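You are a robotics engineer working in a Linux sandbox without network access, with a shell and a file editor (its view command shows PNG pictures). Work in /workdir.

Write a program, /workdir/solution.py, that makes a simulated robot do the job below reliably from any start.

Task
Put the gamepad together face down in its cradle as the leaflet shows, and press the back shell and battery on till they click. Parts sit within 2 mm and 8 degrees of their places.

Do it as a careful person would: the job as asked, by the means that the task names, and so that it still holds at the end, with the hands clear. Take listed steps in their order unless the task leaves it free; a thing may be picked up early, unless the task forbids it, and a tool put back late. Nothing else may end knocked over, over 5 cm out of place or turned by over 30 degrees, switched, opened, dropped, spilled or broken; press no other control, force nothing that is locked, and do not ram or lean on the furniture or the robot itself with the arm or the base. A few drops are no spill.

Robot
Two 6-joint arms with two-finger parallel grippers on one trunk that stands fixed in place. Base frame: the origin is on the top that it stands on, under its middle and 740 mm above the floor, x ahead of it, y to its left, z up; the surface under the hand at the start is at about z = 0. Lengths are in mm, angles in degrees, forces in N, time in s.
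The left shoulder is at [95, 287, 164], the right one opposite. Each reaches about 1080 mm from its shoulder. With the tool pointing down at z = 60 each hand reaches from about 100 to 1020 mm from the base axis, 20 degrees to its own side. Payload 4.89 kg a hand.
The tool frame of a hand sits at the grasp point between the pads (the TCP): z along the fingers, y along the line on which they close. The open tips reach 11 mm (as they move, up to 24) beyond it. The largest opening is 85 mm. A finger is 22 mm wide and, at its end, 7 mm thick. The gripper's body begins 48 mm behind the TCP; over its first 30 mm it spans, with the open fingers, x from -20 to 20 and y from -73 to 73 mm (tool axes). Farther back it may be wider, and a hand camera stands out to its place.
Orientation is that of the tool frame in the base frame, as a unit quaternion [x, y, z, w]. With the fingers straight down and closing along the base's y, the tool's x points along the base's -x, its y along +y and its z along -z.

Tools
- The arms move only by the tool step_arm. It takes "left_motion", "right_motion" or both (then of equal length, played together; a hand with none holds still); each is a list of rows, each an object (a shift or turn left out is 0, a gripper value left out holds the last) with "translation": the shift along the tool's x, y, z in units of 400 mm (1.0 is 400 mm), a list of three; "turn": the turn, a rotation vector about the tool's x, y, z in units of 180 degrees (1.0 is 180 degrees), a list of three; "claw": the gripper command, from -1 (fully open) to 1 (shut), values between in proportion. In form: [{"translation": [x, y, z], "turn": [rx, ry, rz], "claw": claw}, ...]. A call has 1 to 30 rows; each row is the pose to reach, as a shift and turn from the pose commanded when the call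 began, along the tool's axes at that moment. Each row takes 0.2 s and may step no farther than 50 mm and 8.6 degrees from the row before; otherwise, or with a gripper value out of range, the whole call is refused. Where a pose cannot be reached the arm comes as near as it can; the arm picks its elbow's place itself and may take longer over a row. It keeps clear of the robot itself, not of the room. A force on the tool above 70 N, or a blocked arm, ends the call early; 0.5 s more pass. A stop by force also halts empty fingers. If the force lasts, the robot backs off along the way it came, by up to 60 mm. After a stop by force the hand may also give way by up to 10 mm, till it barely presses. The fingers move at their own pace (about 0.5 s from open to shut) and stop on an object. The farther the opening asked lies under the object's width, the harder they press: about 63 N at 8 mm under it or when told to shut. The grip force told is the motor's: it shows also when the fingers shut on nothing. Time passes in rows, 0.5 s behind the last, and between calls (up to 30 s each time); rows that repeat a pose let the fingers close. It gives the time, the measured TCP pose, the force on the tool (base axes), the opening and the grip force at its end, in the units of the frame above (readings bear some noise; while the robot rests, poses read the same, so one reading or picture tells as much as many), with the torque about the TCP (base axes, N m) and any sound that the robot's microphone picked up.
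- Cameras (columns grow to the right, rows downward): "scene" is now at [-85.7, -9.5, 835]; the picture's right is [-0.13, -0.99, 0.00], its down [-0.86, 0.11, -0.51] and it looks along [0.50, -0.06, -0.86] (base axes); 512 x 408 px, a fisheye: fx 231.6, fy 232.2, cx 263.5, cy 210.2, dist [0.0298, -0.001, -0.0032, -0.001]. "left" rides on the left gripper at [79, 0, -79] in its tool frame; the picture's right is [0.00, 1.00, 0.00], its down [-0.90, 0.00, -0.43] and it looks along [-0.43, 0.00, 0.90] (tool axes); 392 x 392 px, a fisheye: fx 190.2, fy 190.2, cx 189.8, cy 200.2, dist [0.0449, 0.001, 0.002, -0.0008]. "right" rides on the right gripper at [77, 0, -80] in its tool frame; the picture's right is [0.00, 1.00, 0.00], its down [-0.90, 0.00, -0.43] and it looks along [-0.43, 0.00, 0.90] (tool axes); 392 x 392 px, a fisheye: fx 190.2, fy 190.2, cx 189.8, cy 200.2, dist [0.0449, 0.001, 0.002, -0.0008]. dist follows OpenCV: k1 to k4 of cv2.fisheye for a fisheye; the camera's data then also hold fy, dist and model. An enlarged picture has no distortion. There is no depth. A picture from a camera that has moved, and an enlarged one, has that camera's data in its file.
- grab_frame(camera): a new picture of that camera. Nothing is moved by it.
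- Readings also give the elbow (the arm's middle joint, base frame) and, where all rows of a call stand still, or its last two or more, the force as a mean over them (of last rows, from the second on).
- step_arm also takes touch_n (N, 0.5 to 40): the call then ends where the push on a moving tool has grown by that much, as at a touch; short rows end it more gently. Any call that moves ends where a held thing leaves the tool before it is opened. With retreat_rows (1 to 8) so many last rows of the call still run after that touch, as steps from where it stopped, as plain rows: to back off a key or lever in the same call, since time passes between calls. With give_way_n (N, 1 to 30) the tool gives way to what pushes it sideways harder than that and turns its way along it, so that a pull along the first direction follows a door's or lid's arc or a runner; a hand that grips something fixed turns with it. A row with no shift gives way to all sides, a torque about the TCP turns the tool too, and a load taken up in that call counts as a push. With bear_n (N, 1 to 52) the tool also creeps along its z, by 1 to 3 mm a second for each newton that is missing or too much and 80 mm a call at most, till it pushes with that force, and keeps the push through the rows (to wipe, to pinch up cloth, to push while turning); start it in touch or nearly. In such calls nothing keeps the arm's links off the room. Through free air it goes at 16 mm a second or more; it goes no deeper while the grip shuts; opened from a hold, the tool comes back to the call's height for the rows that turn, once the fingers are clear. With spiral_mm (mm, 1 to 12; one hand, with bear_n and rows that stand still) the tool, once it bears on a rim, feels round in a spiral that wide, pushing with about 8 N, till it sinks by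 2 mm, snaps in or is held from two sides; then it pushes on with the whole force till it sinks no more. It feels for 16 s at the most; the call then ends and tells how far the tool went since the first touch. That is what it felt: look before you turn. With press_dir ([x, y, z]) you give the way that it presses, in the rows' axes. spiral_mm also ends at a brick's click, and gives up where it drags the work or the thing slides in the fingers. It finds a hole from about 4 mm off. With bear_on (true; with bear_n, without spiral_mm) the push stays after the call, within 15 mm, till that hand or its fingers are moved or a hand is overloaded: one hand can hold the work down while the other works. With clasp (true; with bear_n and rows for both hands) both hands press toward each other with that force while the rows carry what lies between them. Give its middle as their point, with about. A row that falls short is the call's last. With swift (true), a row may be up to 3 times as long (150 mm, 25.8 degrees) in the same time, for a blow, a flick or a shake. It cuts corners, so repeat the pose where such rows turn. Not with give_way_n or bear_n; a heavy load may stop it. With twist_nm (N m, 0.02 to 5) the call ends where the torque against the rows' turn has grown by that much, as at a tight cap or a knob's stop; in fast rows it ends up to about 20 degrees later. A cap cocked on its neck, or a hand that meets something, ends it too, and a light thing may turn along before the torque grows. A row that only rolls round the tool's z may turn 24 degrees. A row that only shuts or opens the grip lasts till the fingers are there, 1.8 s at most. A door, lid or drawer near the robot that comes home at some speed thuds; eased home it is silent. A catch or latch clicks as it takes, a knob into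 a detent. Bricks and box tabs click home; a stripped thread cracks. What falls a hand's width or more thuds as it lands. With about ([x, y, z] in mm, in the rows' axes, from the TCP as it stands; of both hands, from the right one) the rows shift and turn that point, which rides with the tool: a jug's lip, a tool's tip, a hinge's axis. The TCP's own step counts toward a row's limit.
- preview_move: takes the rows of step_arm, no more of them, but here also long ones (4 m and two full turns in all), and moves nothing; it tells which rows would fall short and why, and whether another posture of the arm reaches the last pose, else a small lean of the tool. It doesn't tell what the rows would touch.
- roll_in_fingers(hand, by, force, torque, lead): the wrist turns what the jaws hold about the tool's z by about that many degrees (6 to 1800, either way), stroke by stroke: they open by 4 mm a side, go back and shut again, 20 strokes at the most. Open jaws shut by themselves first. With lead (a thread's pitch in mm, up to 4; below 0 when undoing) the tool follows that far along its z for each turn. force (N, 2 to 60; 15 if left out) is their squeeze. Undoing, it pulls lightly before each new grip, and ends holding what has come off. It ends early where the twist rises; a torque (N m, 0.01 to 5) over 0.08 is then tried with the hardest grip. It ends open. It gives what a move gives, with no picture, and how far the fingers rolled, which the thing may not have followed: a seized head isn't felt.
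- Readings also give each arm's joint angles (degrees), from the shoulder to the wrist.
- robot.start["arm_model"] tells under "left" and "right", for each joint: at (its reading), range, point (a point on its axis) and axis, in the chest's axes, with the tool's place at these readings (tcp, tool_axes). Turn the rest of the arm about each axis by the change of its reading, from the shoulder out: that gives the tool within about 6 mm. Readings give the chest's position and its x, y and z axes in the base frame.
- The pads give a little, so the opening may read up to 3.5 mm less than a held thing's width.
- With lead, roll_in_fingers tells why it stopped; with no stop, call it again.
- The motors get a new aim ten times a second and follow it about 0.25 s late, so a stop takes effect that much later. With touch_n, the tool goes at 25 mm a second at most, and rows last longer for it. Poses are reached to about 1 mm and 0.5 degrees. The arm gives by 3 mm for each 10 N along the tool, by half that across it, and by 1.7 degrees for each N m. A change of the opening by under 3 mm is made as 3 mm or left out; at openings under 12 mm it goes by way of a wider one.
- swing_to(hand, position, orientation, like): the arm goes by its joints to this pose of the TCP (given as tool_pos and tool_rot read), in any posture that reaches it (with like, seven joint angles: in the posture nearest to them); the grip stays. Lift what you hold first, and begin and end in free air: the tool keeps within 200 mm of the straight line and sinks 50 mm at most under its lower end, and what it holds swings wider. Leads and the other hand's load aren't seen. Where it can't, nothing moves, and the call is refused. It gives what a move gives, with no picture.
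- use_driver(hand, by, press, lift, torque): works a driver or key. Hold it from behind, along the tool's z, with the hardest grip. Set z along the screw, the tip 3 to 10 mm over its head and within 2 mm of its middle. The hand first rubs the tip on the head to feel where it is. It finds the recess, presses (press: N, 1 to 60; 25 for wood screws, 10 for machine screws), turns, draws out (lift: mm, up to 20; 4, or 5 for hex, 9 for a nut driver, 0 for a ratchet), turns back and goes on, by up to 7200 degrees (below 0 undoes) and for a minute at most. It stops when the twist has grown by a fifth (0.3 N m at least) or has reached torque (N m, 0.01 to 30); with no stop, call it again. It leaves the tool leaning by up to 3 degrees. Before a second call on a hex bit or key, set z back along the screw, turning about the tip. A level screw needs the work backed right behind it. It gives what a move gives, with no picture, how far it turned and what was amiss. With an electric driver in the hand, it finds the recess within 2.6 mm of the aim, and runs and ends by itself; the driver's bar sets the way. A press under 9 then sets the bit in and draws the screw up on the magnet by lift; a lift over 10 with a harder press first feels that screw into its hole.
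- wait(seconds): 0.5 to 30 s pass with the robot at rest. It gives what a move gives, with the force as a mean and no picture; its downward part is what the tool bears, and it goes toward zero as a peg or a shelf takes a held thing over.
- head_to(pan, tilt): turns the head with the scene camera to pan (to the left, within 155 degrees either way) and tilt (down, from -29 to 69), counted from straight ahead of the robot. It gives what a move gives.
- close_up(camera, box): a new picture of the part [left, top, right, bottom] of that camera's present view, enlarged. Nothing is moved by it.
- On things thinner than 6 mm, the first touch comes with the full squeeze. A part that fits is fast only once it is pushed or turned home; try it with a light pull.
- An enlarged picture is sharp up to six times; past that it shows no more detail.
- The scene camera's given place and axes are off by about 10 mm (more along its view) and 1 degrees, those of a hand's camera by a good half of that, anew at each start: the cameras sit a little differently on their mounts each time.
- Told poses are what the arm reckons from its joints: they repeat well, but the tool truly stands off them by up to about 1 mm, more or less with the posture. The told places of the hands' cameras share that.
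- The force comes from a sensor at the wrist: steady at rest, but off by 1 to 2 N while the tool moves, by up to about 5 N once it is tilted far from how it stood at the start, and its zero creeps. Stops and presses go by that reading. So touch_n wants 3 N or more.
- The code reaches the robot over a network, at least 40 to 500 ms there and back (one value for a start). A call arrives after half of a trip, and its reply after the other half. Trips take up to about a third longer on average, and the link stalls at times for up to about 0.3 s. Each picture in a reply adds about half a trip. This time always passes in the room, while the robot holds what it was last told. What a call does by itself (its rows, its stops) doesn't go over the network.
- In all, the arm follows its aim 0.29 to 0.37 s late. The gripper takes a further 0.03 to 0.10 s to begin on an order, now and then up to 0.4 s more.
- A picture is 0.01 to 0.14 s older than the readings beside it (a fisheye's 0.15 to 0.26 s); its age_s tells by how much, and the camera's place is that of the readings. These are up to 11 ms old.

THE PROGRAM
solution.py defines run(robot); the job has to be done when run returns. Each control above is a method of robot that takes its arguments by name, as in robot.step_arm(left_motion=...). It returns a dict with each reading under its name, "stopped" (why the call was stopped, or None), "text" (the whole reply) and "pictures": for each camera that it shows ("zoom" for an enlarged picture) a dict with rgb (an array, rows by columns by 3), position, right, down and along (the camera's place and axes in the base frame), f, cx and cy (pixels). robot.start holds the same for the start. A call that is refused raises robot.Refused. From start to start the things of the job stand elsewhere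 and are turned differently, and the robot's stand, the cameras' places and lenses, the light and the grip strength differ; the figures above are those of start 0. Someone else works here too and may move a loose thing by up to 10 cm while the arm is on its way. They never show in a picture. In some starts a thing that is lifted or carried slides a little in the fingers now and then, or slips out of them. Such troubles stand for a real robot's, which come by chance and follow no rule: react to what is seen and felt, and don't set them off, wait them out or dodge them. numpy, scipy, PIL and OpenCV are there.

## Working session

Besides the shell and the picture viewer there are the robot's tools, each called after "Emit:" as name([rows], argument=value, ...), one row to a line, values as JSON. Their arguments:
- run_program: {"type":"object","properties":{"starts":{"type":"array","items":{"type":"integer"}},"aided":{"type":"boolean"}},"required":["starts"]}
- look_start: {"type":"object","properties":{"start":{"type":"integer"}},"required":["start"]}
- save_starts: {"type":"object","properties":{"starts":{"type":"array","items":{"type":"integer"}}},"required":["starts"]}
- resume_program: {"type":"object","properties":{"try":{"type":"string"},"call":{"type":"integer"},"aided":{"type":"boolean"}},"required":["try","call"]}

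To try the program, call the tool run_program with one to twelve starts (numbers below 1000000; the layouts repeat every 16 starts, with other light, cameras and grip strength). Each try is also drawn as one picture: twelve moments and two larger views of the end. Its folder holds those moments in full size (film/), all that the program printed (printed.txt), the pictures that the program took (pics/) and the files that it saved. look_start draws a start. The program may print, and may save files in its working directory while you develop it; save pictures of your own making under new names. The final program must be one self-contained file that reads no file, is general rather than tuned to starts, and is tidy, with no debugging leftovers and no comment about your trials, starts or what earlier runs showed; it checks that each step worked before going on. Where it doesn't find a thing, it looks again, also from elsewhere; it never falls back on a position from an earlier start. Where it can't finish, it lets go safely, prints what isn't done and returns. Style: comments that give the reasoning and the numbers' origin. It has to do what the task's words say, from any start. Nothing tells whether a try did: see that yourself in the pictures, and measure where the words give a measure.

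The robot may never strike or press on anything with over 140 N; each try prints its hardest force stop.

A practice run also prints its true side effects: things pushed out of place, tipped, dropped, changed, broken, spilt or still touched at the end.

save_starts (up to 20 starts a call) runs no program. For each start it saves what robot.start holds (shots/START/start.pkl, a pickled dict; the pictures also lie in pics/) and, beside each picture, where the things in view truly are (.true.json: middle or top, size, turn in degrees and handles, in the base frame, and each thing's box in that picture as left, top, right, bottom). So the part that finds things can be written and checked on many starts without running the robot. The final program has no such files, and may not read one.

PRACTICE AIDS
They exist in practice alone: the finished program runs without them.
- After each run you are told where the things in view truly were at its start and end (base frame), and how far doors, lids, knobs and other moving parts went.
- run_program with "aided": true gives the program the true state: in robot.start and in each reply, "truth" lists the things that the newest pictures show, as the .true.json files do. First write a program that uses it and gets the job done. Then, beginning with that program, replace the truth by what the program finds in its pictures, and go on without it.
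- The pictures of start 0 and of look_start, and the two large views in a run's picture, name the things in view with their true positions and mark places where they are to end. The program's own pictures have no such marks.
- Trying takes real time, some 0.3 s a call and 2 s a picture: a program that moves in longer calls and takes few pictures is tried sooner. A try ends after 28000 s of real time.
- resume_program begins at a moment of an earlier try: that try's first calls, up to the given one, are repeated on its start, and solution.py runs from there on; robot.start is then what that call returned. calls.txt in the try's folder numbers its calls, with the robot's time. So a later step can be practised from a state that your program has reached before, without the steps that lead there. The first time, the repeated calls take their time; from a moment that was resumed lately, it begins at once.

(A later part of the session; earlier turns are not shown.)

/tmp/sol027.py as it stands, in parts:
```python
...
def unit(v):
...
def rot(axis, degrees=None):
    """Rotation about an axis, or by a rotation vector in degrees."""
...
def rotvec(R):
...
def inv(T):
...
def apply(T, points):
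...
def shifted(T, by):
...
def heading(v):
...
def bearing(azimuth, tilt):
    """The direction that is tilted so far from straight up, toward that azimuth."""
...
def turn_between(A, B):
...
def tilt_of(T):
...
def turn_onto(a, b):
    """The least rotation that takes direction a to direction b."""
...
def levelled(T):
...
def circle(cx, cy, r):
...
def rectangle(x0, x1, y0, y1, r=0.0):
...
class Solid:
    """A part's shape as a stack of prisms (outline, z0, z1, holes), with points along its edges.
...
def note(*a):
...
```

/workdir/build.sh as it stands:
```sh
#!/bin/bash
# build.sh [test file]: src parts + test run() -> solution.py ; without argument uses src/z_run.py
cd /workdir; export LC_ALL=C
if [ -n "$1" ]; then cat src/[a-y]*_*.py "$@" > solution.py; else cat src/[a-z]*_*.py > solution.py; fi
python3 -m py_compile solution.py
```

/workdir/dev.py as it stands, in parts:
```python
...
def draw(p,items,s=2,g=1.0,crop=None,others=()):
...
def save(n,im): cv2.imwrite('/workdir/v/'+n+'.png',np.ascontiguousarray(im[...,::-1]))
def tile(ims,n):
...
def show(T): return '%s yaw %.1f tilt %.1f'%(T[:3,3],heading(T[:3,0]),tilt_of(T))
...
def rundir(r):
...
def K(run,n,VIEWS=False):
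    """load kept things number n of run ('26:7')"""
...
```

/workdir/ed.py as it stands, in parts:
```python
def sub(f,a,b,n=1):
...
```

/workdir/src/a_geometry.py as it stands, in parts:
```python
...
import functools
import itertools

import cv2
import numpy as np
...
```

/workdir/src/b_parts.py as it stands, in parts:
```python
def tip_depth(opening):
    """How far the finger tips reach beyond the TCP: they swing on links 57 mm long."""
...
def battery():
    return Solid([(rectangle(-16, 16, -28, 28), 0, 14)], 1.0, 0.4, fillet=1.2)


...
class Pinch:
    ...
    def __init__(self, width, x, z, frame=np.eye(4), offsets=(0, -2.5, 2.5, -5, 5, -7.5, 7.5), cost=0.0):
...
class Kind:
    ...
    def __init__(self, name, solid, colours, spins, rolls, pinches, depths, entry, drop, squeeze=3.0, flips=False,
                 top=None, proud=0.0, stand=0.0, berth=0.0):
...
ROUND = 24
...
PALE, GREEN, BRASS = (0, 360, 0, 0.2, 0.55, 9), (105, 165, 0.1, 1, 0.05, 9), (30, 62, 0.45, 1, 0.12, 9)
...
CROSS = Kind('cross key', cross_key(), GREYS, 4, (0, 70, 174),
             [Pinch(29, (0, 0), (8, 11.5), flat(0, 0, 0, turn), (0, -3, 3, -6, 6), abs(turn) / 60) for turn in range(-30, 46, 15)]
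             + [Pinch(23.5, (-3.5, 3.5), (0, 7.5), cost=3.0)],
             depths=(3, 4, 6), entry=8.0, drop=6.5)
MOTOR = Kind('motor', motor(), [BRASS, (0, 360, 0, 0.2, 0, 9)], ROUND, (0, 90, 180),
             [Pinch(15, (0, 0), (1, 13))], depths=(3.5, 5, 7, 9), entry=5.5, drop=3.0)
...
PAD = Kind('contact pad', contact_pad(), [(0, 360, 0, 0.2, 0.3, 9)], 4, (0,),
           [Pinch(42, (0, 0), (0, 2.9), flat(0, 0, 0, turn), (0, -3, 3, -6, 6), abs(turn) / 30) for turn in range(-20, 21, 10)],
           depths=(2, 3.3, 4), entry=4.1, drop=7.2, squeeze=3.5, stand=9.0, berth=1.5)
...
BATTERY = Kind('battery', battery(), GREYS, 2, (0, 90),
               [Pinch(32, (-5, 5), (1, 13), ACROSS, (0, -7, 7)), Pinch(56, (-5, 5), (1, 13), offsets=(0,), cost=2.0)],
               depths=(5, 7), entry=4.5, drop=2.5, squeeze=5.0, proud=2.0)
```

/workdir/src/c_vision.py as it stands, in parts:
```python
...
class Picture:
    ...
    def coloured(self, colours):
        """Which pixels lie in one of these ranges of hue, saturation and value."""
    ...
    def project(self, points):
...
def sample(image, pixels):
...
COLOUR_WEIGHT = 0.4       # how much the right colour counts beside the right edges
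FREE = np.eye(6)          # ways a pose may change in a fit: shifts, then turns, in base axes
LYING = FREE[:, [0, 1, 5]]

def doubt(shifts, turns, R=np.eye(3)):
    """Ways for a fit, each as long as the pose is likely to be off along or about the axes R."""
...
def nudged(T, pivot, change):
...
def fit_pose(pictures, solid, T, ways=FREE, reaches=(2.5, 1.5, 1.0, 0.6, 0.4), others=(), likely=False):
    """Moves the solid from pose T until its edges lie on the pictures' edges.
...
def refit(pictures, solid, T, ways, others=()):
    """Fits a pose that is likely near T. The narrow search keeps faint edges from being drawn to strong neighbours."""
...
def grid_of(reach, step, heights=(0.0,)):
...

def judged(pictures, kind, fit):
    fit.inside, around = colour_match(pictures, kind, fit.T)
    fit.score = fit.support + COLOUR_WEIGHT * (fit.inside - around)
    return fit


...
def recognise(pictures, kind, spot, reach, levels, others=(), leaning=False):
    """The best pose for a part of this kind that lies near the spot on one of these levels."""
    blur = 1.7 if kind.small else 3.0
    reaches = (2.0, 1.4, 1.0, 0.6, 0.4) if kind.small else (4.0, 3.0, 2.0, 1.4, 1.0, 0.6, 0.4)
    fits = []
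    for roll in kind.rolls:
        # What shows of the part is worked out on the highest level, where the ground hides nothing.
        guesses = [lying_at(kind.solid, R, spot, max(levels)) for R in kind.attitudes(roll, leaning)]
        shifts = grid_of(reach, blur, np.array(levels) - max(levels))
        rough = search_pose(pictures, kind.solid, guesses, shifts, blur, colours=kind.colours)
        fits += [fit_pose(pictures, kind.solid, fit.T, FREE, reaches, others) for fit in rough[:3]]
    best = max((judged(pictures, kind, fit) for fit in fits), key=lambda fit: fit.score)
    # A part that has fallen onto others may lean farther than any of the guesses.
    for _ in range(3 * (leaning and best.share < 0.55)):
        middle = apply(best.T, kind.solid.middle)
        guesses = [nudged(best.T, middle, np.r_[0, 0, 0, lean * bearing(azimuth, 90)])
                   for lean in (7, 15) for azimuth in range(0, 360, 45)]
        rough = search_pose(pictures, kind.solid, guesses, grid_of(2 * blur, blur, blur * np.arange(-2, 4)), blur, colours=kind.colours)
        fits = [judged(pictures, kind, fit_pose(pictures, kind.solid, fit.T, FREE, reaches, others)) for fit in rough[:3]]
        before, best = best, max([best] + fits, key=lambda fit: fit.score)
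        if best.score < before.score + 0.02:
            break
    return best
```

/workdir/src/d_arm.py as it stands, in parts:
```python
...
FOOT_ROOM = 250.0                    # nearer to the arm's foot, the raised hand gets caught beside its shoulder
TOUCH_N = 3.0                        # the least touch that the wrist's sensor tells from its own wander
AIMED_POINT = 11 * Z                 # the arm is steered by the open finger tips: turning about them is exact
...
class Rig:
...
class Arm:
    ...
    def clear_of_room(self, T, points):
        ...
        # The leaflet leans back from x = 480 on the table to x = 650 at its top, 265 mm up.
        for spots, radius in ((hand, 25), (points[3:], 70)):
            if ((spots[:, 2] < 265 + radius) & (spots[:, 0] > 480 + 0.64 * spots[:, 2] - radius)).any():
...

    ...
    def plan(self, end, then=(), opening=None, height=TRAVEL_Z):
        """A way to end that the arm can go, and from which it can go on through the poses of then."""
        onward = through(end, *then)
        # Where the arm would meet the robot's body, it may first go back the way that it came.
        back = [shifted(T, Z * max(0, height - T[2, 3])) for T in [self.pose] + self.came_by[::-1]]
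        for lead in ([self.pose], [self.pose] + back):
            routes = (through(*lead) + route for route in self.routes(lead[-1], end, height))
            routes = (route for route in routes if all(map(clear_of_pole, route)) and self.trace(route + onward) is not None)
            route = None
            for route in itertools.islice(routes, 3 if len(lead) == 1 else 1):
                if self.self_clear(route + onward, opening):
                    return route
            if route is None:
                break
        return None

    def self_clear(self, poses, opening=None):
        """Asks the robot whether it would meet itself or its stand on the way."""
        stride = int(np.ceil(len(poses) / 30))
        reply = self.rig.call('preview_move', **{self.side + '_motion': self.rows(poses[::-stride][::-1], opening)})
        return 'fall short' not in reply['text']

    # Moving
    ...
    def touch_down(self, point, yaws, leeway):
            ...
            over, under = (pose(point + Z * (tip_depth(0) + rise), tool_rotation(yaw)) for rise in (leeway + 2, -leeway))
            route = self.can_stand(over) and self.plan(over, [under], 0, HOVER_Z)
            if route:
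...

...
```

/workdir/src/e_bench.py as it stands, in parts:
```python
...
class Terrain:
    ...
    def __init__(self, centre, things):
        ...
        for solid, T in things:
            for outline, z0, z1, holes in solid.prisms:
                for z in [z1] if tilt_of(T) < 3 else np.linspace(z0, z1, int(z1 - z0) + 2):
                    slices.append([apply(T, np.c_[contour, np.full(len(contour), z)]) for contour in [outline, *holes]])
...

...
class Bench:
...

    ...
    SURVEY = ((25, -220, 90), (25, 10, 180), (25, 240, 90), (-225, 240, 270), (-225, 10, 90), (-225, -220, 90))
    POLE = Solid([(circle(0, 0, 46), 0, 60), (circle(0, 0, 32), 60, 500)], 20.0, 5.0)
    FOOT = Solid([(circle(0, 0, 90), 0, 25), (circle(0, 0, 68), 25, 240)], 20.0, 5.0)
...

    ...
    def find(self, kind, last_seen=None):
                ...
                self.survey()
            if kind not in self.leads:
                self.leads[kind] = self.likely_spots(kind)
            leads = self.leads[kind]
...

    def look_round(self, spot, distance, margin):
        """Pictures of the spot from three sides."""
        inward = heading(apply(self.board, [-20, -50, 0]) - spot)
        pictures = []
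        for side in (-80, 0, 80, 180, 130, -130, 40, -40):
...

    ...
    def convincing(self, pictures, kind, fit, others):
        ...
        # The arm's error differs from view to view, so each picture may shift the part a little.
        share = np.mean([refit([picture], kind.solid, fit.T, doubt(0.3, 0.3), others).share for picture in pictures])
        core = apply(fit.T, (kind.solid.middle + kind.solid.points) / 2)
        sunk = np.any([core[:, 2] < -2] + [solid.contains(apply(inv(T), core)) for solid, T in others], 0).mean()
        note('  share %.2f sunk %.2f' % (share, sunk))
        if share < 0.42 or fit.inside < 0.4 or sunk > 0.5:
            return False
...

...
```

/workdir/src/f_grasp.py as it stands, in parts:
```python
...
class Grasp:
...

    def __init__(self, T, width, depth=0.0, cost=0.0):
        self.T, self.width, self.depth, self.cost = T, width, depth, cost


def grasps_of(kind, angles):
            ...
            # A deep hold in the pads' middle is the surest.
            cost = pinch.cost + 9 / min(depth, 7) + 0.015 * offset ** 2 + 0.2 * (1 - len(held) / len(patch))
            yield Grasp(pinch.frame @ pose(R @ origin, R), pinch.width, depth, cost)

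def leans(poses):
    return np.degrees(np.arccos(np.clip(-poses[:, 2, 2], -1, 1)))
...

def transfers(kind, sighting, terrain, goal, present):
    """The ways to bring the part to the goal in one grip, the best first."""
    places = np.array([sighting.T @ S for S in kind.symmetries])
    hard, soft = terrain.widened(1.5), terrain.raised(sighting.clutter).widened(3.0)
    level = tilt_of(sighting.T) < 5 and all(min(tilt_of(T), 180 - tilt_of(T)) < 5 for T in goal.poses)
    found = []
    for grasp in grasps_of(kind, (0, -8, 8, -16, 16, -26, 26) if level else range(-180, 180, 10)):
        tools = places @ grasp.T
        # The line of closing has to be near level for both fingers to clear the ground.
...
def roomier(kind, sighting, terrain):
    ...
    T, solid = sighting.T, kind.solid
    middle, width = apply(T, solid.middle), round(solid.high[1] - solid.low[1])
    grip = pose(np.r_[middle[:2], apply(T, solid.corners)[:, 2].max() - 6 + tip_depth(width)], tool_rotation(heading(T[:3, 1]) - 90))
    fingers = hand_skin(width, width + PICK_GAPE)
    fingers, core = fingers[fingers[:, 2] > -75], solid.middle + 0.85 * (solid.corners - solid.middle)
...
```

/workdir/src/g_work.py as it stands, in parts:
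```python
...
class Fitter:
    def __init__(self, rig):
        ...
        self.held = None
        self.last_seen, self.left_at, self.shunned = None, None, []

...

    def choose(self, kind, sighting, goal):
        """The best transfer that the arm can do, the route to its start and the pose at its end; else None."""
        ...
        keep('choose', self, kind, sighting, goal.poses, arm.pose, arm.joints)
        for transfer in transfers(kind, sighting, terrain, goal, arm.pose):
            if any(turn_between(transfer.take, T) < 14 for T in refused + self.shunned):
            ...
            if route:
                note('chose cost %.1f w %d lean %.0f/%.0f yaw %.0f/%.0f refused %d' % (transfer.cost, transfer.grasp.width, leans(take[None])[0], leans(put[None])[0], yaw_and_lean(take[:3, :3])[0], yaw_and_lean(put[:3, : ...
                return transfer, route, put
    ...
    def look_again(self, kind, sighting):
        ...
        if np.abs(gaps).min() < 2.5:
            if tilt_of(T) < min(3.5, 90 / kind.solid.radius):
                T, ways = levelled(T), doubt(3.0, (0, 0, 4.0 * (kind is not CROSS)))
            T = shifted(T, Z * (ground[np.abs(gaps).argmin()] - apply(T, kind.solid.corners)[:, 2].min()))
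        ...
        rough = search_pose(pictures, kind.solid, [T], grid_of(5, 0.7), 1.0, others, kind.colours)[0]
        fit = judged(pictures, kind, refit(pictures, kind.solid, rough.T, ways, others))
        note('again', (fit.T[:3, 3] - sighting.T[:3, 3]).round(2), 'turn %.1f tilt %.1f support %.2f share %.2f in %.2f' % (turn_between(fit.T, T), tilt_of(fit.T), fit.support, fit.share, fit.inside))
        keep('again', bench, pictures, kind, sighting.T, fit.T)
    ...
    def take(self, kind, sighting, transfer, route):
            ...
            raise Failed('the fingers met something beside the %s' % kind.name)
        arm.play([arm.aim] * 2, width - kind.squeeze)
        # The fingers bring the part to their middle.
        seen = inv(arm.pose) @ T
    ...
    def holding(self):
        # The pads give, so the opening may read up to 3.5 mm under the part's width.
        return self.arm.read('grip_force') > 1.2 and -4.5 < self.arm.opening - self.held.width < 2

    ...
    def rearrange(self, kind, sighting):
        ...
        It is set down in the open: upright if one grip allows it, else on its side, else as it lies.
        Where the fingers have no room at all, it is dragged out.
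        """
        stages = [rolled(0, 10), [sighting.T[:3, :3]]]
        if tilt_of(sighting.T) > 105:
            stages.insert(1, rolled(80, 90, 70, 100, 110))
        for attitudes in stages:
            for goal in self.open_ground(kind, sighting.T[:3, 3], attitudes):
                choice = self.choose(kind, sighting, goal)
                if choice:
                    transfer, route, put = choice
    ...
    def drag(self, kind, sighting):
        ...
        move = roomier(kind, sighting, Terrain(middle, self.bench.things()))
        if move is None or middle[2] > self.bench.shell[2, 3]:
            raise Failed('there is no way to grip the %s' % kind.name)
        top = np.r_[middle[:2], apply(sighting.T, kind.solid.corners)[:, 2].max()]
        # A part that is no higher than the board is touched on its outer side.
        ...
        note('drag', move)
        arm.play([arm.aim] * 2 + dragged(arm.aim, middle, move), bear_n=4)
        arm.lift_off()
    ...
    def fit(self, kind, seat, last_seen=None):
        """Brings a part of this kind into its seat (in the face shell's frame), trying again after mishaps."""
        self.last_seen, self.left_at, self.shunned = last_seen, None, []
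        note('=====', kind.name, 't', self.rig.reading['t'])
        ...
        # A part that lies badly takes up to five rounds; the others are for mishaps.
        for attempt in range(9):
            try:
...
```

View /workdir/v/a.png

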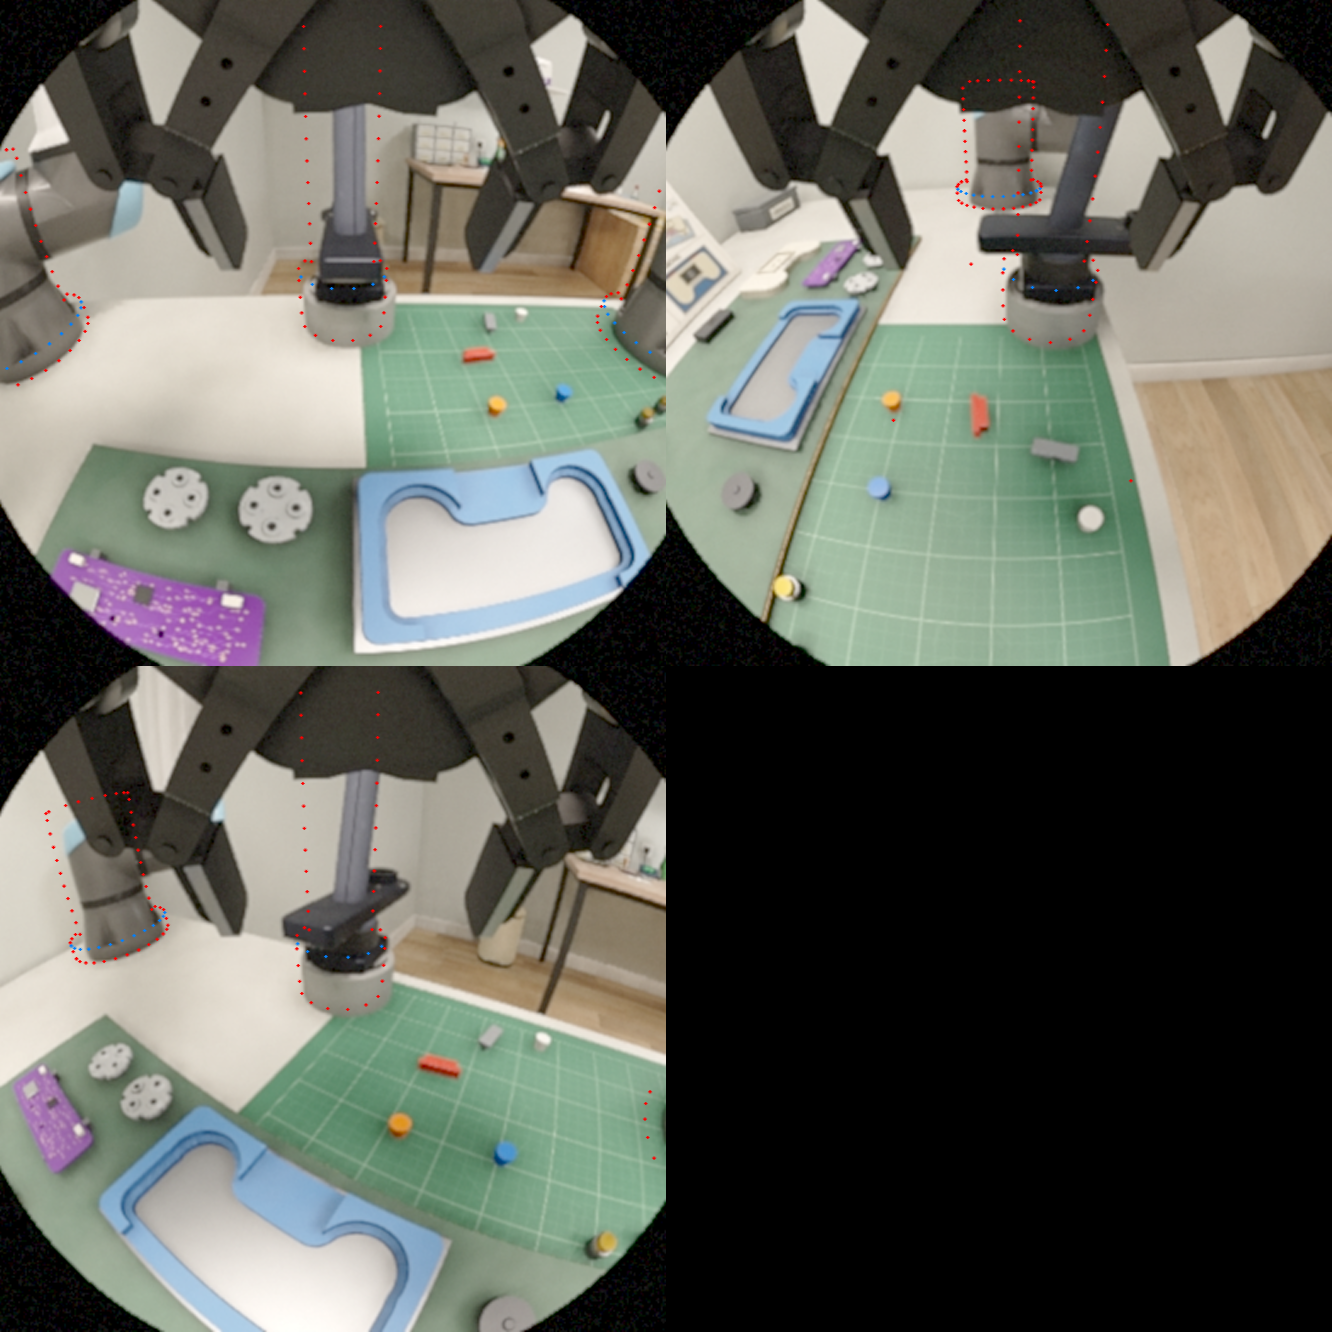

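```bash
cd /workdir && cat > t43.py <<'E'
exec(open('dev.py').read())
ims=[]
for run in ('36:5','36:11'):
  for f in sorted(glob.glob(rundir(run)+'/k*examine*'))[-3:]:
    b,pics,kind,spot,T=K(run,int(os.path.basename(f)[1:4]))
    if kind is not BATTERY: continue
    free=fit_pose(pics,kind.solid,T,FREE,(1,.6,.4))
    lev=fit_pose(pics,kind.solid,pose(levelled(T)[:3,3],levelled(T)[:3,:3]),FREE[:,[0,1,2,5]],(2,1.4,1,.6,.4))
    L=levelled(T); L[2,3]=10
    lev2=fit_pose(pics,kind.solid,L,LYING,(2,1.4,1,.6,.4))
    print(run,show(free.T),'%.2f'%free.support,'|',show(lev.T),'%.2f'%lev.support,'|',show(lev2.T),'%.2f'%lev2.support)
    if len(ims)<6: ims+=[draw(p,[(kind.solid,lev2.T)],s=1.6,g=2.2,crop=60) for p in pics]
save('a',tile(ims,3))
E
python3 t43.py
```

```text
36:5 [373.75  70.9    8.85] yaw 7.2 tilt 3.2 0.35 | [373.99  71.04   8.68] yaw 7.1 tilt 0.0 0.30 | [374.13  70.62  10.  ] yaw 7.0 tilt 0.0 0.26
36:5 [365.53 -22.18   9.2 ] yaw 1.1 tilt 2.5 0.37 | [365.78 -22.45   9.05] yaw 0.9 tilt 0.0 0.34 | [366.   -22.19  10.  ] yaw 1.2 tilt 0.0 0.33
36:5 [365.55 -25.01   8.21] yaw 0.6 tilt 3.1 0.36 | [365.97 -25.     7.96] yaw 0.4 tilt 0.0 0.34 | [365.35 -24.82  10.  ] yaw 1.0 tilt 0.0 0.30
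36:11 [ 411.68 -110.01    9.14] yaw 145.3 tilt 3.0 0.36 | [ 411.6  -110.63    8.75] yaw 143.7 tilt 0.0 0.39 | [ 411.3  -110.01   10.  ] yaw 144.3 tilt 0.0 0.25
```

View /workdir/v/a.png

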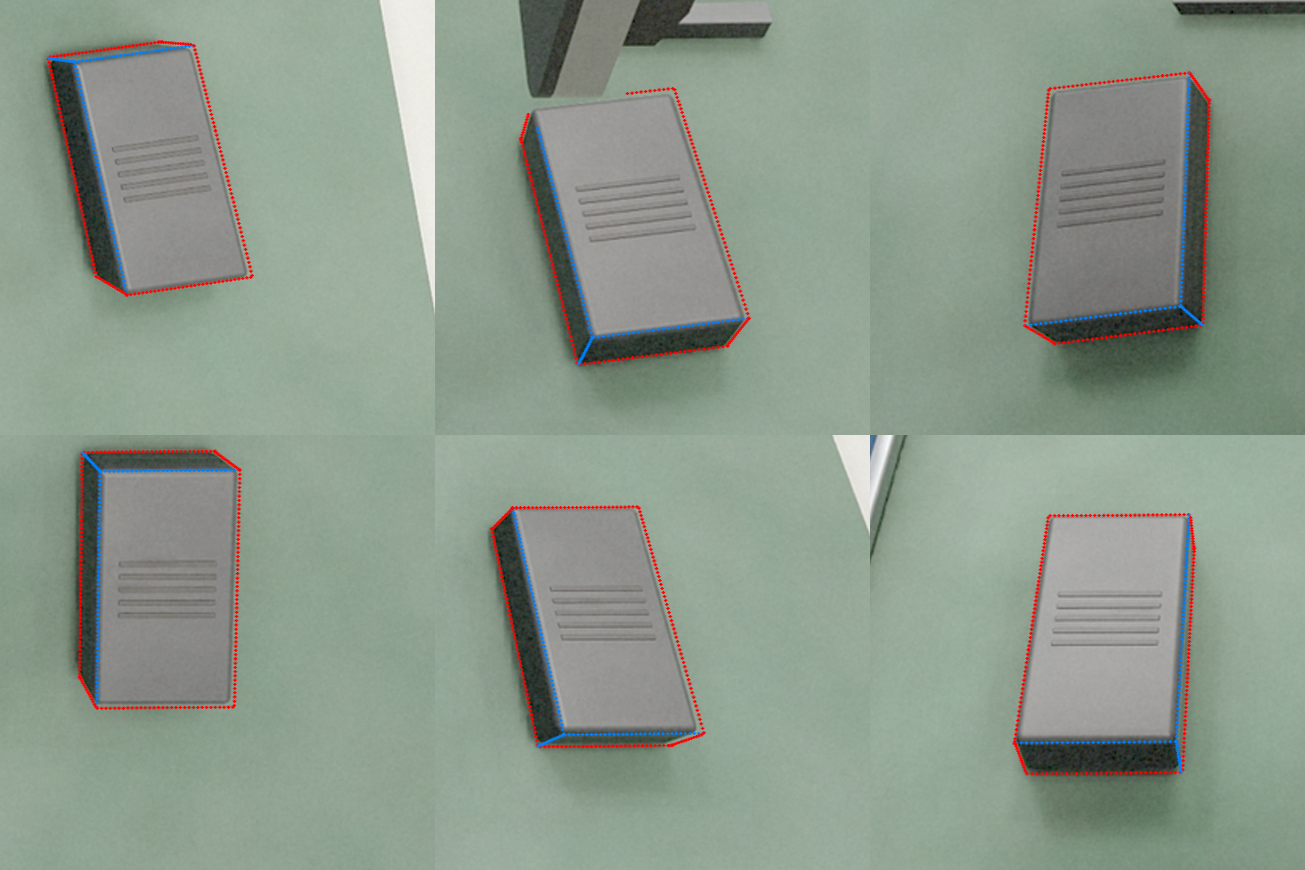

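```bash
cd /workdir && grep -o '"name": "clip-on battery"[^}]*' shots/5/pics/*.true.json | head -1; cat > t43.py <<'E'
exec(open('dev.py').read())
data=[]
for run in ('36:5','36:11','34:9'):
  for f in sorted(glob.glob(rundir(run)+'/k*examine*'))[-3:]:
    b,pics,kind,spot,T=K(run,int(os.path.basename(f)[1:4]))
    if kind is BATTERY: data.append((pics,T))
for h in (12.5,13,13.5,14):
  for w,l in ((16,28),(15.7,27.7)):
    for fil in (0,.7,1.2,2):
        S=Solid([(rectangle(-w,w,-l,l),0,h)],1.0,0.4,fillet=fil)
        r=[]
        for pics,T in data:
            L=levelled(T); L[2,3]=10
            f=fit_pose(pics,S,L,FREE,(2,1.4,1,.6,.4)); r.append((f.support,tilt_of(f.T),f.T[2,3]))
        print(h,w,fil,np.mean(r,0))
E
python3 t43.py
```

```text
shots/5/pics/000_left.true.json:"name": "clip-on battery", "centre": [374.0, 70.0, 17.0], "size": [56.0, 32.0, 14.0], "yaw": -83.0, "tilt": 0, "foot_top_z": [10.0, 24.0], "box": [38, 68, 78, 100]
12.5 16 0 [0.34 3.91 9.78]
12.5 16 0.7 [ 0.39  2.9  10.05]
12.5 16 1.2 [ 0.38  2.08 10.21]
12.5 16 2 [ 0.35  2.4  10.66]
12.5 15.7 0 [ 0.39  2.57 10.09]
12.5 15.7 0.7 [ 0.39  2.17 10.34]
12.5 15.7 1.2 [ 0.36  1.91 10.69]
12.5 15.7 2 [ 0.34  2.46 10.54]
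13 16 0 [0.32 3.89 9.43]
13 16 0.7 [0.36 2.56 9.78]
13 16 1.2 [ 0.38  2.27 10.04]
13 16 2 [ 0.39  1.69 10.36]
13 15.7 0 [0.37 3.21 9.8 ]
13 15.7 0.7 [ 0.4   1.84 10.14]
13 15.7 1.2 [ 0.4   1.5  10.31]
13 15.7 2 [ 0.36  2.23 10.31]
13.5 16 0 [0.34 3.99 9.07]
13.5 16 0.7 [0.35 2.65 9.33]
13.5 16 1.2 [0.37 2.23 9.66]
13.5 16 2 [ 0.42  1.37 10.04]
13.5 15.7 0 [0.35 3.13 9.35]
13.5 15.7 0.7 [0.41 1.87 9.76]
13.5 15.7 1.2 [ 0.42  1.37 10.06]
13.5 15.7 2 [ 0.36  1.23 10.25]
14 16 0 [0.35 3.87 8.67]
14 16 0.7 [0.33 2.95 8.99]
14 16 1.2 [0.34 2.56 9.31]
14 16 2 [0.42 1.14 9.73]
14 15.7 0 [0.34 2.97 9.07]
14 15.7 0.7 [0.38 2.06 9.39]
14 15.7 1.2 [0.44 1.36 9.64]
14 15.7 2 [0.4  1.35 9.93]
```

```bash
cd /workdir && sed -i 's/for h in (12.5,13,13.5,14)/for h in (14,)/; s/((16,28),(15.7,27.7))/((16,28),)/; s/(0,.7,1.2,2)/(1.8,2,2.2,2.5,3)/' t43.py && python3 t43.py && sed -i 's/rectangle(-w,w,-l,l)/rectangle(-w,w,-l,l,2)/' t43.py && python3 t43.py
```

```text
14 16 1.8 [0.4  1.51 9.63]
14 16 2 [0.42 1.14 9.73]
14 16 2.2 [0.43 1.05 9.82]
14 16 2.5 [0.43 1.21 9.89]
14 16 3 [ 0.4   1.29 10.18]
14 16 1.8 [0.44 1.45 9.67]
14 16 2 [0.45 1.19 9.73]
14 16 2.2 [0.46 1.05 9.82]
14 16 2.5 [0.45 1.16 9.89]
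14 16 3 [ 0.43  1.26 10.17]
```

```bash
cd /workdir
cat ed.py; cat > e1.py <<'E'
from ed import sub
sub('b_parts', "return Solid([(rectangle(-16, 16, -28, 28), 0, 14)], 1.0, 0.4, fillet=1.2)", "return Solid([(rectangle(-16, 16, -28, 28, 2), 0, 14)], 1.0, 0.4, fillet=2.2)")
sub('c_vision', '''def judged(pictures, kind, fit):
    fit.inside, around = colour_match(pictures, kind, fit.T)
    fit.score = fit.support + COLOUR_WEIGHT * (fit.inside - around)
    return fit
''', '''def brass_on_top(pictures, T):
    """How much more brass shows at a motor's top, where its weight is, than at its foot."""
    ends = apply(T, [np.c_[circle(0, 0, 3)[::6], np.full(6, z)] for z in (16, 2)])
    shares = [sample(picture.coloured([BRASS]).astype(np.float32), picture.project(ends)).mean(1) for picture in pictures]
    return np.mean(shares, 0) @ [1, -1]


def judged(pictures, kind, fit):
    fit.inside, around = colour_match(pictures, kind, fit.T)
    fit.score = fit.support + COLOUR_WEIGHT * (fit.inside - around + (kind is MOTOR and brass_on_top(pictures, fit.T)))
    return fit
''')
sub('c_vision', '''        if best.score < before.score + 0.02:
            break
    return best''', '''        if best.score < before.score + 0.02:
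            break
    if kind.spins == ROUND:
        # A round part has much the same outline end for end.
        flipped = best.T @ pose(2 * solid.middle, rot(X, 180))
        rough = search_pose(pictures, solid, [flipped], grid_of(3, 1, (-1.5, 0, 1.5)), 1.0)[0]
        best = max(best, fitted(rough.T), key=lambda fit: fit.score)
    if tilt_of(best.T) < 8:
        # A slight tilt is more often the fit's than the part's.
        level = fitted(nudged(best.T, apply(best.T, solid.middle), np.r_[0, 0, 0, rotvec(turn_onto(best.T[:3, 2], Z))]), LEVEL)
        if level.support > 0.8 * best.support:
            return level
    return best''')
sub('c_vision', '''    blur = 1.7 if kind.small else 3.0
    reaches = (2.0, 1.4, 1.0, 0.6, 0.4) if kind.small else (4.0, 3.0, 2.0, 1.4, 1.0, 0.6, 0.4)
    fits = []
    for roll in kind.rolls:
        # What shows of the part is worked out on the highest level, where the ground hides nothing.
        guesses = [lying_at(kind.solid, R, spot, max(levels)) for R in kind.attitudes(roll, leaning)]
        shifts = grid_of(reach, blur, np.array(levels) - max(levels))
        rough = search_pose(pictures, kind.solid, guesses, shifts, blur, colours=kind.colours)
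        fits += [fit_pose(pictures, kind.solid, fit.T, FREE, reaches, others) for fit in rough[:3]]
    best = max((judged(pictures, kind, fit) for fit in fits), key=lambda fit: fit.score)
''', '''    solid, blur = kind.solid, 1.7 if kind.small else 3.0
    reaches = (2.0, 1.4, 1.0, 0.6, 0.4) if kind.small else (4.0, 3.0, 2.0, 1.4, 1.0, 0.6, 0.4)

    def fitted(T, ways=FREE):
        return judged(pictures, kind, fit_pose(pictures, solid, T, ways, reaches, others))

    fits = []
    for roll in kind.rolls:
        # What shows of the part is worked out on the highest level, where the ground hides nothing.
        guesses = [lying_at(solid, R, spot, max(levels)) for R in kind.attitudes(roll, leaning)]
        shifts = grid_of(reach, blur, np.array(levels) - max(levels))
        fits += [fitted(rough.T) for rough in search_pose(pictures, solid, guesses, shifts, blur, colours=kind.colours)[:3]]
    best = max(fits, key=lambda fit: fit.score)
''')
sub('c_vision', '''        middle = apply(best.T, kind.solid.middle)
        guesses = [nudged(best.T, middle, np.r_[0, 0, 0, lean * bearing(azimuth, 90)])
                   for lean in (7, 15) for azimuth in range(0, 360, 45)]
        rough = search_pose(pictures, kind.solid, guesses, grid_of(2 * blur, blur, blur * np.arange(-2, 4)), blur, colours=kind.colours)
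        fits = [judged(pictures, kind, fit_pose(pictures, kind.solid, fit.T, FREE, reaches, others)) for fit in rough[:3]]
''', '''        guesses = [nudged(best.T, apply(best.T, solid.middle), np.r_[0, 0, 0, lean * bearing(azimuth, 90)])
                   for lean in (7, 15) for azimuth in range(0, 360, 45)]
        shifts = grid_of(2 * blur, blur, blur * np.arange(-2, 4))
        fits = [fitted(rough.T) for rough in search_pose(pictures, solid, guesses, shifts, blur, colours=kind.colours)[:3]]
''')
sub('c_vision', "LYING = FREE[:, [0, 1, 5]]", "LEVEL, LYING = FREE[:, [0, 1, 2, 5]], FREE[:, [0, 1, 5]]")

sub('a_geometry', "import itertools\n", "import itertools\nimport re\n")
sub('d_arm', '''        for spots, radius in ((hand, 25), (points[3:], 70)):''', '''        for spots, radius in ((hand, np.array([15, 12, 12, 30, 50])), (points[3:], 70)):''')
sub('d_arm', '''        onward = through(end, *then)
        # Where the arm would meet the robot's body, it may first go back the way that it came.
        back = [shifted(T, Z * max(0, height - T[2, 3])) for T in [self.pose] + self.came_by[::-1]]
        for lead in ([self.pose], [self.pose] + back):
            routes = (through(*lead) + route for route in self.routes(lead[-1], end, height))
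            routes = (route for route in routes if all(map(clear_of_pole, route)) and self.trace(route + onward) is not None)
            route = None
            for route in itertools.islice(routes, 3 if len(lead) == 1 else 1):
                if self.self_clear(route + onward, opening):
                    return route
            if route is None:
                break
        return None

    def self_clear(self, poses, opening=None):
        """Asks the robot whether it would meet itself or its stand on the way."""
        stride = int(np.ceil(len(poses) / 30))
        reply = self.rig.call('preview_move', **{self.side + '_motion': self.rows(poses[::-stride][::-1], opening)})
        return 'fall short' not in reply['text']
''', '''        here, onward = self.pose, through(end, *then)
        # Where the arm would meet the robot's body, it may first step toward the open, or go back the way that it came.
        aside = shifted(here, 80 * unit((OPEN_PLACE - here[:3, 3]) * [1, 1, 0]) + 15 * Z)
        back = [shifted(T, Z * max(0, min(height, here[2, 3] + 10 * k) - T[2, 3])) for k, T in enumerate(self.came_by[::-1])]
        for lead in ([here], [here, aside], [here] + back):
            routes = (through(*lead) + route for route in self.routes(lead[-1], end, height))
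            routes = (route for route in routes if all(map(clear_of_pole, route)) and self.trace(route + onward) is not None)
            for route in itertools.islice(routes, 3 if len(lead) == 1 else 1):
                # A preview takes 30 rows, but long ones.
                rows = route[::-int(np.ceil(len(route) / (30 - len(then))))][::-1] + list(then)
                blocked = self.first_blocked(rows, opening)
                if blocked is None:
                    return route
                if blocked >= len(rows) - len(then):
                    return None
        return None

    def first_blocked(self, poses, opening=None):
        """Asks the robot at which of these poses, counted from 0, it would first meet itself or its stand; else None."""
        reply = self.rig.call('preview_move', **{self.side + '_motion': self.rows(poses, opening)})
        found = re.search(r'fall short\\D*(\\d+)', reply['text'])
        return found and int(found.group(1)) - 1
''')
sub('d_arm', '''TOUCH_N = 3.0 ''', '''OPEN_PLACE = np.array([340.0, 0.0, 250.0])    # ahead of the pole and clear of both arms' feet
TOUCH_N = 3.0 ''')
sub('d_arm', "self.plan(over, [under], 0, HOVER_Z)", "self.plan(over, [under, shifted(over, 45 * Z)], 0, HOVER_Z)")

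sub('e_bench', '''            for outline, z0, z1, holes in solid.prisms:
                for z in [z1] if''', '''            # What overhangs, like the pole's plate, is no ground.
            for outline, z0, z1, holes in (prism for prism in solid.prisms if prism[1] < 80):
                for z in [z1] if''')
sub('e_bench', "POLE = Solid([(circle(0, 0, 46), 0, 60), (circle(0, 0, 32), 60, 500)], 20.0, 5.0)",
 "POLE = Solid([(circle(0, 0, 49), 0, 50), (circle(0, 0, 34), 50, 500), (circle(0, 0, 82), 85, 110)], 20.0, 5.0)")
sub('e_bench', '''        share = np.mean([refit([picture], kind.solid, fit.T, doubt(0.3, 0.3), others).share for picture in pictures])
''', '''        # Something unknown may stand before the part in one of them, so the best two count.
        share = np.mean(sorted(refit([picture], kind.solid, fit.T, doubt(0.3, 0.3), others).share for picture in pictures)[-2:])
''')
sub('e_bench', "if share < 0.42 or", "if share < 0.46 or")
sub('e_bench', '''            if kind not in self.leads:
''', '''            # In the end, the spots that were passed over get a second look, from other sides.
            if search == 3:
                self.passed_over[kind] = []
            if kind not in self.leads:
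''')
sub('e_bench', "        inward = heading(apply(self.board, [-20, -50, 0]) - spot)\n", "        inward = heading(apply(self.board, [-20, -50, 0]) - spot) + 25 * (self.surveys % 3 - 1)\n")

sub('f_grasp', '''    def __init__(self, T, width, depth=0.0, cost=0.0):
        self.T, self.width, self.depth, self.cost = T, width, depth, cost
''', '''    def __init__(self, T, width, depth=0.0, cost=0.0, rough=False):
        self.T, self.width, self.depth, self.cost, self.rough = T, width, depth, cost, rough
''')
sub('f_grasp', "0.015 * offset ** 2", "0.05 * offset ** 2")
sub('f_grasp', '''def leans(poses):''', '''def rough_grasps(kind, T):
    """Grips on whatever stands out of a part as it lies at T. The squeeze may turn it, so they only serve to move it."""
    middle = apply(T, kind.solid.middle)
    points = apply(T, kind.solid.points) - middle
    for yaw, pitch in itertools.product(range(0, 360, 15), (0, -20, 20, -40, 40, 55)):
        R = tool_rotation(yaw, pitch)
        x, y, z = (points @ R).T
        for offset, depth in itertools.product((0, -3, 3, -6, 6), (4, 6, 8, 11)):
            tip = z[np.abs(x - offset) < 11].min() + depth
            between, shallower = ((np.abs(x - offset) < 11) & (z < tip - less) for less in (0, 1.5))
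            width = np.ptp(y[between])
            # A wedge would be squeezed out downward, and contacts at a pad's edge or askew would spin it out.
            sides = [np.c_[x, z][between & (np.abs(y - end) < 0.5) & (np.abs(x - offset) < 8)]
                     for end in (y[between].min(), y[between].max())]
            if not 6 < width < 70 or np.ptp(y[shallower]) < width - 1.2 or not all(map(len, sides)):
                continue
            askew = np.linalg.norm(sides[0][:, None] - sides[1], axis=2).min() / width
            hold = tip - max(side[:, 1].min() for side in sides)
            if askew < 0.5:
                origin = [offset, y[between].min() + width / 2, tip - tip_depth(width - 1)]
                cost = 9 / np.clip(hold, 1, 7) + 6 * askew + 0.05 * max(np.abs(side[:, 0] - offset).min() for side in sides) ** 2
                yield Grasp(inv(T) @ pose(middle + R @ origin, R), round(width), depth, cost, rough=True)


def leans(poses):''')
sub('f_grasp', '''def transfers(kind, sighting, terrain, goal, present):
    """The ways to bring the part to the goal in one grip, the best first."""
    places = np.array([sighting.T @ S for S in kind.symmetries])
''', '''def transfers(kind, sighting, terrain, goal, present, rough=False):
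    """The ways to bring the part to the goal in one grip, the best first."""
    places = np.array([sighting.T @ S for S in kind.symmetries[:1 if rough else None]])
''')
sub('f_grasp', '''    for grasp in grasps_of(kind, (0, -8, 8, -16, 16, -26, 26) if level else range(-180, 180, 10)):
''', '''    angles = (0, -8, 8, -16, 16, -26, 26) if level else range(-180, 180, 10)
    for grasp in rough_grasps(kind, sighting.T) if rough else grasps_of(kind, angles):
''')
sub('f_grasp', '''    middle, width = apply(T, solid.middle), round(solid.high[1] - solid.low[1])
    grip = pose(np.r_[middle[:2], apply(T, solid.corners)[:, 2].max() - 6 + tip_depth(width)], tool_rotation(heading(T[:3, 1]) - 90))
''', '''    middle, width, closing = apply(T, solid.middle), kind.pinches[0].width, (T @ kind.pinches[0].frame)[:3, 1]
    grip = pose(np.r_[middle[:2], apply(T, solid.corners)[:, 2].max() - 6 + tip_depth(width)], tool_rotation(heading(closing) - 90))
''')

sub('g_work', '''    def choose(self, kind, sighting, goal):''', '''    def choose(self, kind, sighting, goal, rough=False):''')
sub('g_work', "transfers(kind, sighting, terrain, goal, arm.pose):", "transfers(kind, sighting, terrain, goal, arm.pose, rough):")
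sub('g_work', "note('chose cost", "note('chose', rough, 'cost")
sub('g_work', "if tilt_of(T) < min(3.5, 90 / kind.solid.radius):\n                T, ways = levelled(T), doubt(3.0, (0, 0, 4.0 * (kind is not CROSS)))",
   "if tilt_of(T) < 1:\n                ways = doubt(3.0, (0, 0, 4.0 * (kind is not CROSS)))")
sub('g_work', '''        fit = judged(pictures, kind, refit(pictures, kind.solid, rough.T, ways, others))
''', '''        fit = max((judged(pictures, kind, refit(pictures, kind.solid, start, ways, others)) for start in (rough.T, T)),
                  key=lambda fit: fit.score)
''')
sub('g_work', '''        arm.play([arm.aim] * 2, width - kind.squeeze)
''', '''        # In a rough grip the part turns narrower as it is squeezed, so the fingers follow it.
        for further in (0, 3, 6, 9) if transfer.grasp.rough else (0,):
            arm.play([arm.aim] * 2, max(width - kind.squeeze - further, 0))
            if arm.read('grip_force') > 8:
                break
''')
sub('g_work', '''        # The pads give, so the opening may read up to 3.5 mm under the part's width.
        return self.arm.read('grip_force') > 1.2 and -4.5 < self.arm.opening - self.held.width < 2''',
'''        # Fingers that have reached their opening with nothing between them read 0.1 to 0.3 N.
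        return self.arm.read('grip_force') > 1.2 and 2 < self.arm.opening < self.held.width + 2''')
sub('g_work', '''        Where the fingers have no room at all, it is dragged out.
        """
        stages = [rolled(0, 10), [sighting.T[:3, :3]]]
        if tilt_of(sighting.T) > 105:
            stages.insert(1, rolled(80, 90, 70, 100, 110))
        for attitudes in stages:
            for goal in self.open_ground(kind, sighting.T[:3, 3], attitudes):
                choice = self.choose(kind, sighting, goal)
''', '''        Where its proper faces are out of reach, any grip has to do; where there is none, it is dragged out.
        """
        stages = [(rolled(0, 10), False), ([sighting.T[:3, :3]], False), ([sighting.T[:3, :3]], True)]
        if tilt_of(sighting.T) > 105:
            stages.insert(1, (rolled(80, 90, 70, 100, 110), False))
        for attitudes, rough in stages:
            for goal in self.open_ground(kind, sighting.T[:3, 3], attitudes):
                choice = self.choose(kind, sighting, goal, rough)
''')
sub('g_work', '''        if move is None or middle[2] > self.bench.shell[2, 3]:
            raise Failed('there is no way to grip the %s' % kind.name)
''', '''        self.drags += 1
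        if move is None or self.drags > 2:
            # Any stir may leave it lying better; each goes another way than those before.
            move = np.r_[10 * bearing(heading(OPEN_PLACE - middle) + 137 * (self.drags - 1), 90), 0, 0, 0]
''')
sub('g_work', "dragged(arm.aim, middle, move), bear_n=4)", "dragged(arm.aim, middle, move), bear_n=4, touch_n=12)")
sub('g_work', "self.last_seen, self.left_at, self.shunned = None, None, []", "self.last_seen, self.left_at, self.shunned, self.drags = None, None, [], 0")
sub('g_work', "self.last_seen, self.left_at, self.shunned = last_seen, None, []", "self.last_seen, self.left_at, self.shunned, self.drags = last_seen, None, [], 0")
sub('g_work', "for attempt in range(9):", "for attempt in range(14):")
E
python3 e1.py && ./build.sh && cat > t44.py <<'E'
exec(open('dev.py').read())
for run,n in (('36:6',5),('36:3',72),('36:3',63),('36:12',130),('36:12',69)):
    f,kind,s,poses,tool,joints=K(run,n)
    b=f.bench
    print(run,kind.name,show(s.T),len(s.clutter))
    terrain=Terrain(s.T[:3,3],b.things())
    spot=poses[0][:3,3]*[1,1,0]+[0,0,10]
    goal=Goal([lying_at(kind.solid,rot(Z,y)@s.T[:3,:3],spot,10) for y in range(0,360,30)],Terrain(spot,b.things()[:1]),3.5)
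    for rough in (False,True):
        t0=time.time(); tr=transfers(kind,s,terrain,goal,tool,rough)
        print(rough,len(tr),'%.1f s'%(time.time()-t0))
        seen=[]
        for t in tr:
            if any(turn_between(t.take,T)<14 for T in seen): continue
            seen.append(t.take); y,l=yaw_and_lean(t.take[:3,:3])
            if len(seen)<5: print('  %.1f (%.1f) w%d d%d yaw %.0f lean'%(t.cost,t.grasp.cost,t.grasp.width,t.grasp.depth,y),l.round(),'axis',t.take[:3,2].round(2))
E
python3 t44.py
```

```text
def sub(f,a,b,n=1):
    f='/workdir/src/'+f+'.py'; s=open(f).read(); assert s.count(a)>=1,(f,a); open(f,'w').write(s.replace(a,b) if n==0 else s.replace(a,b,n))
36:6 face shell [429.39 109.69  13.15] yaw -4.6 tilt 10.1 2661
False 36 0.3 s
  6.1 (1.7) w56 d5 yaw 87 lean [10. 21.  0.] axis [-0.19 -0.34 -0.92]
  6.3 (1.7) w56 d5 yaw -93 lean [-10. -21.  -0.] axis [-0.19 -0.34 -0.92]
  7.5 (1.4) w56 d7 yaw 85 lean [10.  1.  0.] axis [-0.18 -0.   -0.98]
  7.8 (1.4) w56 d7 yaw -95 lean [-10.  -1.  -0.] axis [-0.18 -0.   -0.98]
True 134 1.7 s
  4.3 (4.3) w41 d4 yaw 60 lean [-0.  0.  0.] axis [ 0. -0. -1.]
  4.5 (4.3) w41 d4 yaw -120 lean [-0.  0. -0.] axis [ 0. -0. -1.]
  6.5 (6.4) w40 d4 yaw 45 lean [-0. -0. -0.] axis [ 0. -0. -1.]
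  6.7 (6.4) w40 d4 yaw -135 lean [ 0. -0. -0.] axis [ 0. -0. -1.]
36:3 menu strip [220.58 408.57   3.  ] yaw 39.5 tilt 61.0 3175
False 0 0.2 s
True 10 0.7 s
  6.6 (6.5) w32 d11 yaw -105 lean [ 0.  0. -0.] axis [ 0.  0. -1.]
  6.7 (6.5) w32 d11 yaw 75 lean [0. 0. 0.] axis [ 0.  0. -1.]
  12.3 (9.9) w31 d11 yaw -105 lean [ 0. 20. -0.] axis [ 0.09  0.33 -0.94]
  12.3 (9.9) w31 d11 yaw 75 lean [  0. -20.   0.] axis [ 0.09  0.33 -0.94]
36:3 menu strip [223.21 403.9    3.02] yaw 27.3 tilt 60.3 2506
False 0 0.2 s
True 0 0.6 s
36:12 pink button [256.67  41.47  38.26] yaw 21.1 tilt 128.6 20538
False 0 1.1 s
True 28 1.1 s
  7.7 (6.6) w17 d8 yaw 90 lean [0. 0. 0.] axis [-0.  0. -1.]
  7.9 (6.6) w17 d8 yaw -90 lean [-0.  0. -0.] axis [-0.  0. -1.]
  10.0 (8.9) w17 d8 yaw 105 lean [-0.  0.  0.] axis [-0. -0. -1.]
  10.3 (8.9) w17 d8 yaw -75 lean [-0.  0. -0.] axis [-0.  0. -1.]
36:12 pink button [246.23  37.74  30.22] yaw 20.5 tilt 46.7 21054
False 0 0.8 s
True 96 1.4 s
  5.0 (3.8) w14 d6 yaw -165 lean [-0.  0. -0.] axis [-0. -0. -1.]
  5.0 (3.8) w14 d6 yaw 15 lean [ 0.  0. -0.] axis [-0. -0. -1.]
  6.1 (4.9) w14 d6 yaw 30 lean [ 0.  0. -0.] axis [-0. -0. -1.]
  6.2 (4.9) w14 d6 yaw -150 lean [-0.  0. -0.] axis [ 0. -0. -1.]
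```

```bash
cd /workdir && cat > e1.py <<'E'
from ed import sub
sub('f_grasp', '''    for yaw, pitch in itertools.product(range(0, 360, 15), (0, -20, 20, -40, 40, 55)):
        R = tool_rotation(yaw, pitch)
''', '''    tilts = [rot(Y, pitch) for pitch in (0, -20, 20, -40, 40, -55)] + [rot(X, roll) for roll in (-28, -14, 14, 28)]
    for yaw, tilt in itertools.product(range(0, 360, 15), tilts):
        R = tool_rotation(yaw) @ tilt
''')
sub('f_grasp', "if not 6 < width < 70 or", "if width < 3.5 or")
sub('f_grasp', "(4, 6, 8, 11)):", "(3.5, 5, 7, 9, 11.5)):")
sub('g_work', '''        stages = [(rolled(0, 10), False), ([sighting.T[:3, :3]], False), ([sighting.T[:3, :3]], True)]
''', '''        stages = [(rolled(0, 10), False), ([sighting.T[:3, :3]], False)]
        if kind.small and kind is not PAD:
            stages.append(([sighting.T[:3, :3]], True))
''')
E
python3 e1.py && ./build.sh && sed -i "s/('36:6',5),//" t44.py && python3 t44.py
```

```text
36:3 menu strip [220.58 408.57   3.  ] yaw 39.5 tilt 61.0 3175
False 0 0.3 s
True 22 1.4 s
  5.5 (5.4) w32 d11 yaw -105 lean [ 0.  0. -0.] axis [ 0.  0. -1.]
  5.6 (5.4) w32 d11 yaw 75 lean [0. 0. 0.] axis [ 0.  0. -1.]
  11.1 (11.0) w30 d11 yaw 90 lean [-0.  0.  0.] axis [ 0.  0. -1.]
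  11.1 (11.0) w30 d11 yaw -90 lean [ 0. -0. -0.] axis [ 0.  0. -1.]
36:3 menu strip [223.21 403.9    3.02] yaw 27.3 tilt 60.3 2506
False 0 0.4 s
True 2 1.3 s
  12.0 (8.7) w4 d5 yaw 120 lean [  0. -20.   0.] axis [-0.17  0.3  -0.94]
  12.1 (8.7) w4 d5 yaw -60 lean [ 0. 20. -0.] axis [-0.17  0.3  -0.94]
36:12 pink button [256.67  41.47  38.26] yaw 21.1 tilt 128.6 20538
False 0 0.7 s
True 64 2.6 s
  15.9 (3.8) w18 d9 yaw 90 lean [0. 0. 0.] axis [-0.  0. -1.]
  16.1 (3.8) w18 d9 yaw -90 lean [-0.  0. -0.] axis [-0.  0. -1.]
  16.6 (4.6) w17 d9 yaw 105 lean [-0.  0.  0.] axis [-0. -0. -1.]
  16.9 (4.6) w17 d9 yaw -75 lean [-0.  0. -0.] axis [-0.  0. -1.]
36:12 pink button [246.23  37.74  30.22] yaw 20.5 tilt 46.7 21054
False 0 1.0 s
True 126 3.0 s
  8.2 (6.3) w14 d5 yaw 30 lean [14.  0.  0.] axis [-0.12  0.21 -0.97]
  8.2 (6.3) w14 d5 yaw -150 lean [-14.   0.  -0.] axis [-0.12  0.21 -0.97]
  9.4 (6.0) w15 d7 yaw 45 lean [  0. -20.   0.] axis [ 0.24  0.24 -0.94]
  9.4 (6.0) w15 d7 yaw -135 lean [ 0. 20. -0.] axis [ 0.24  0.24 -0.94]
```

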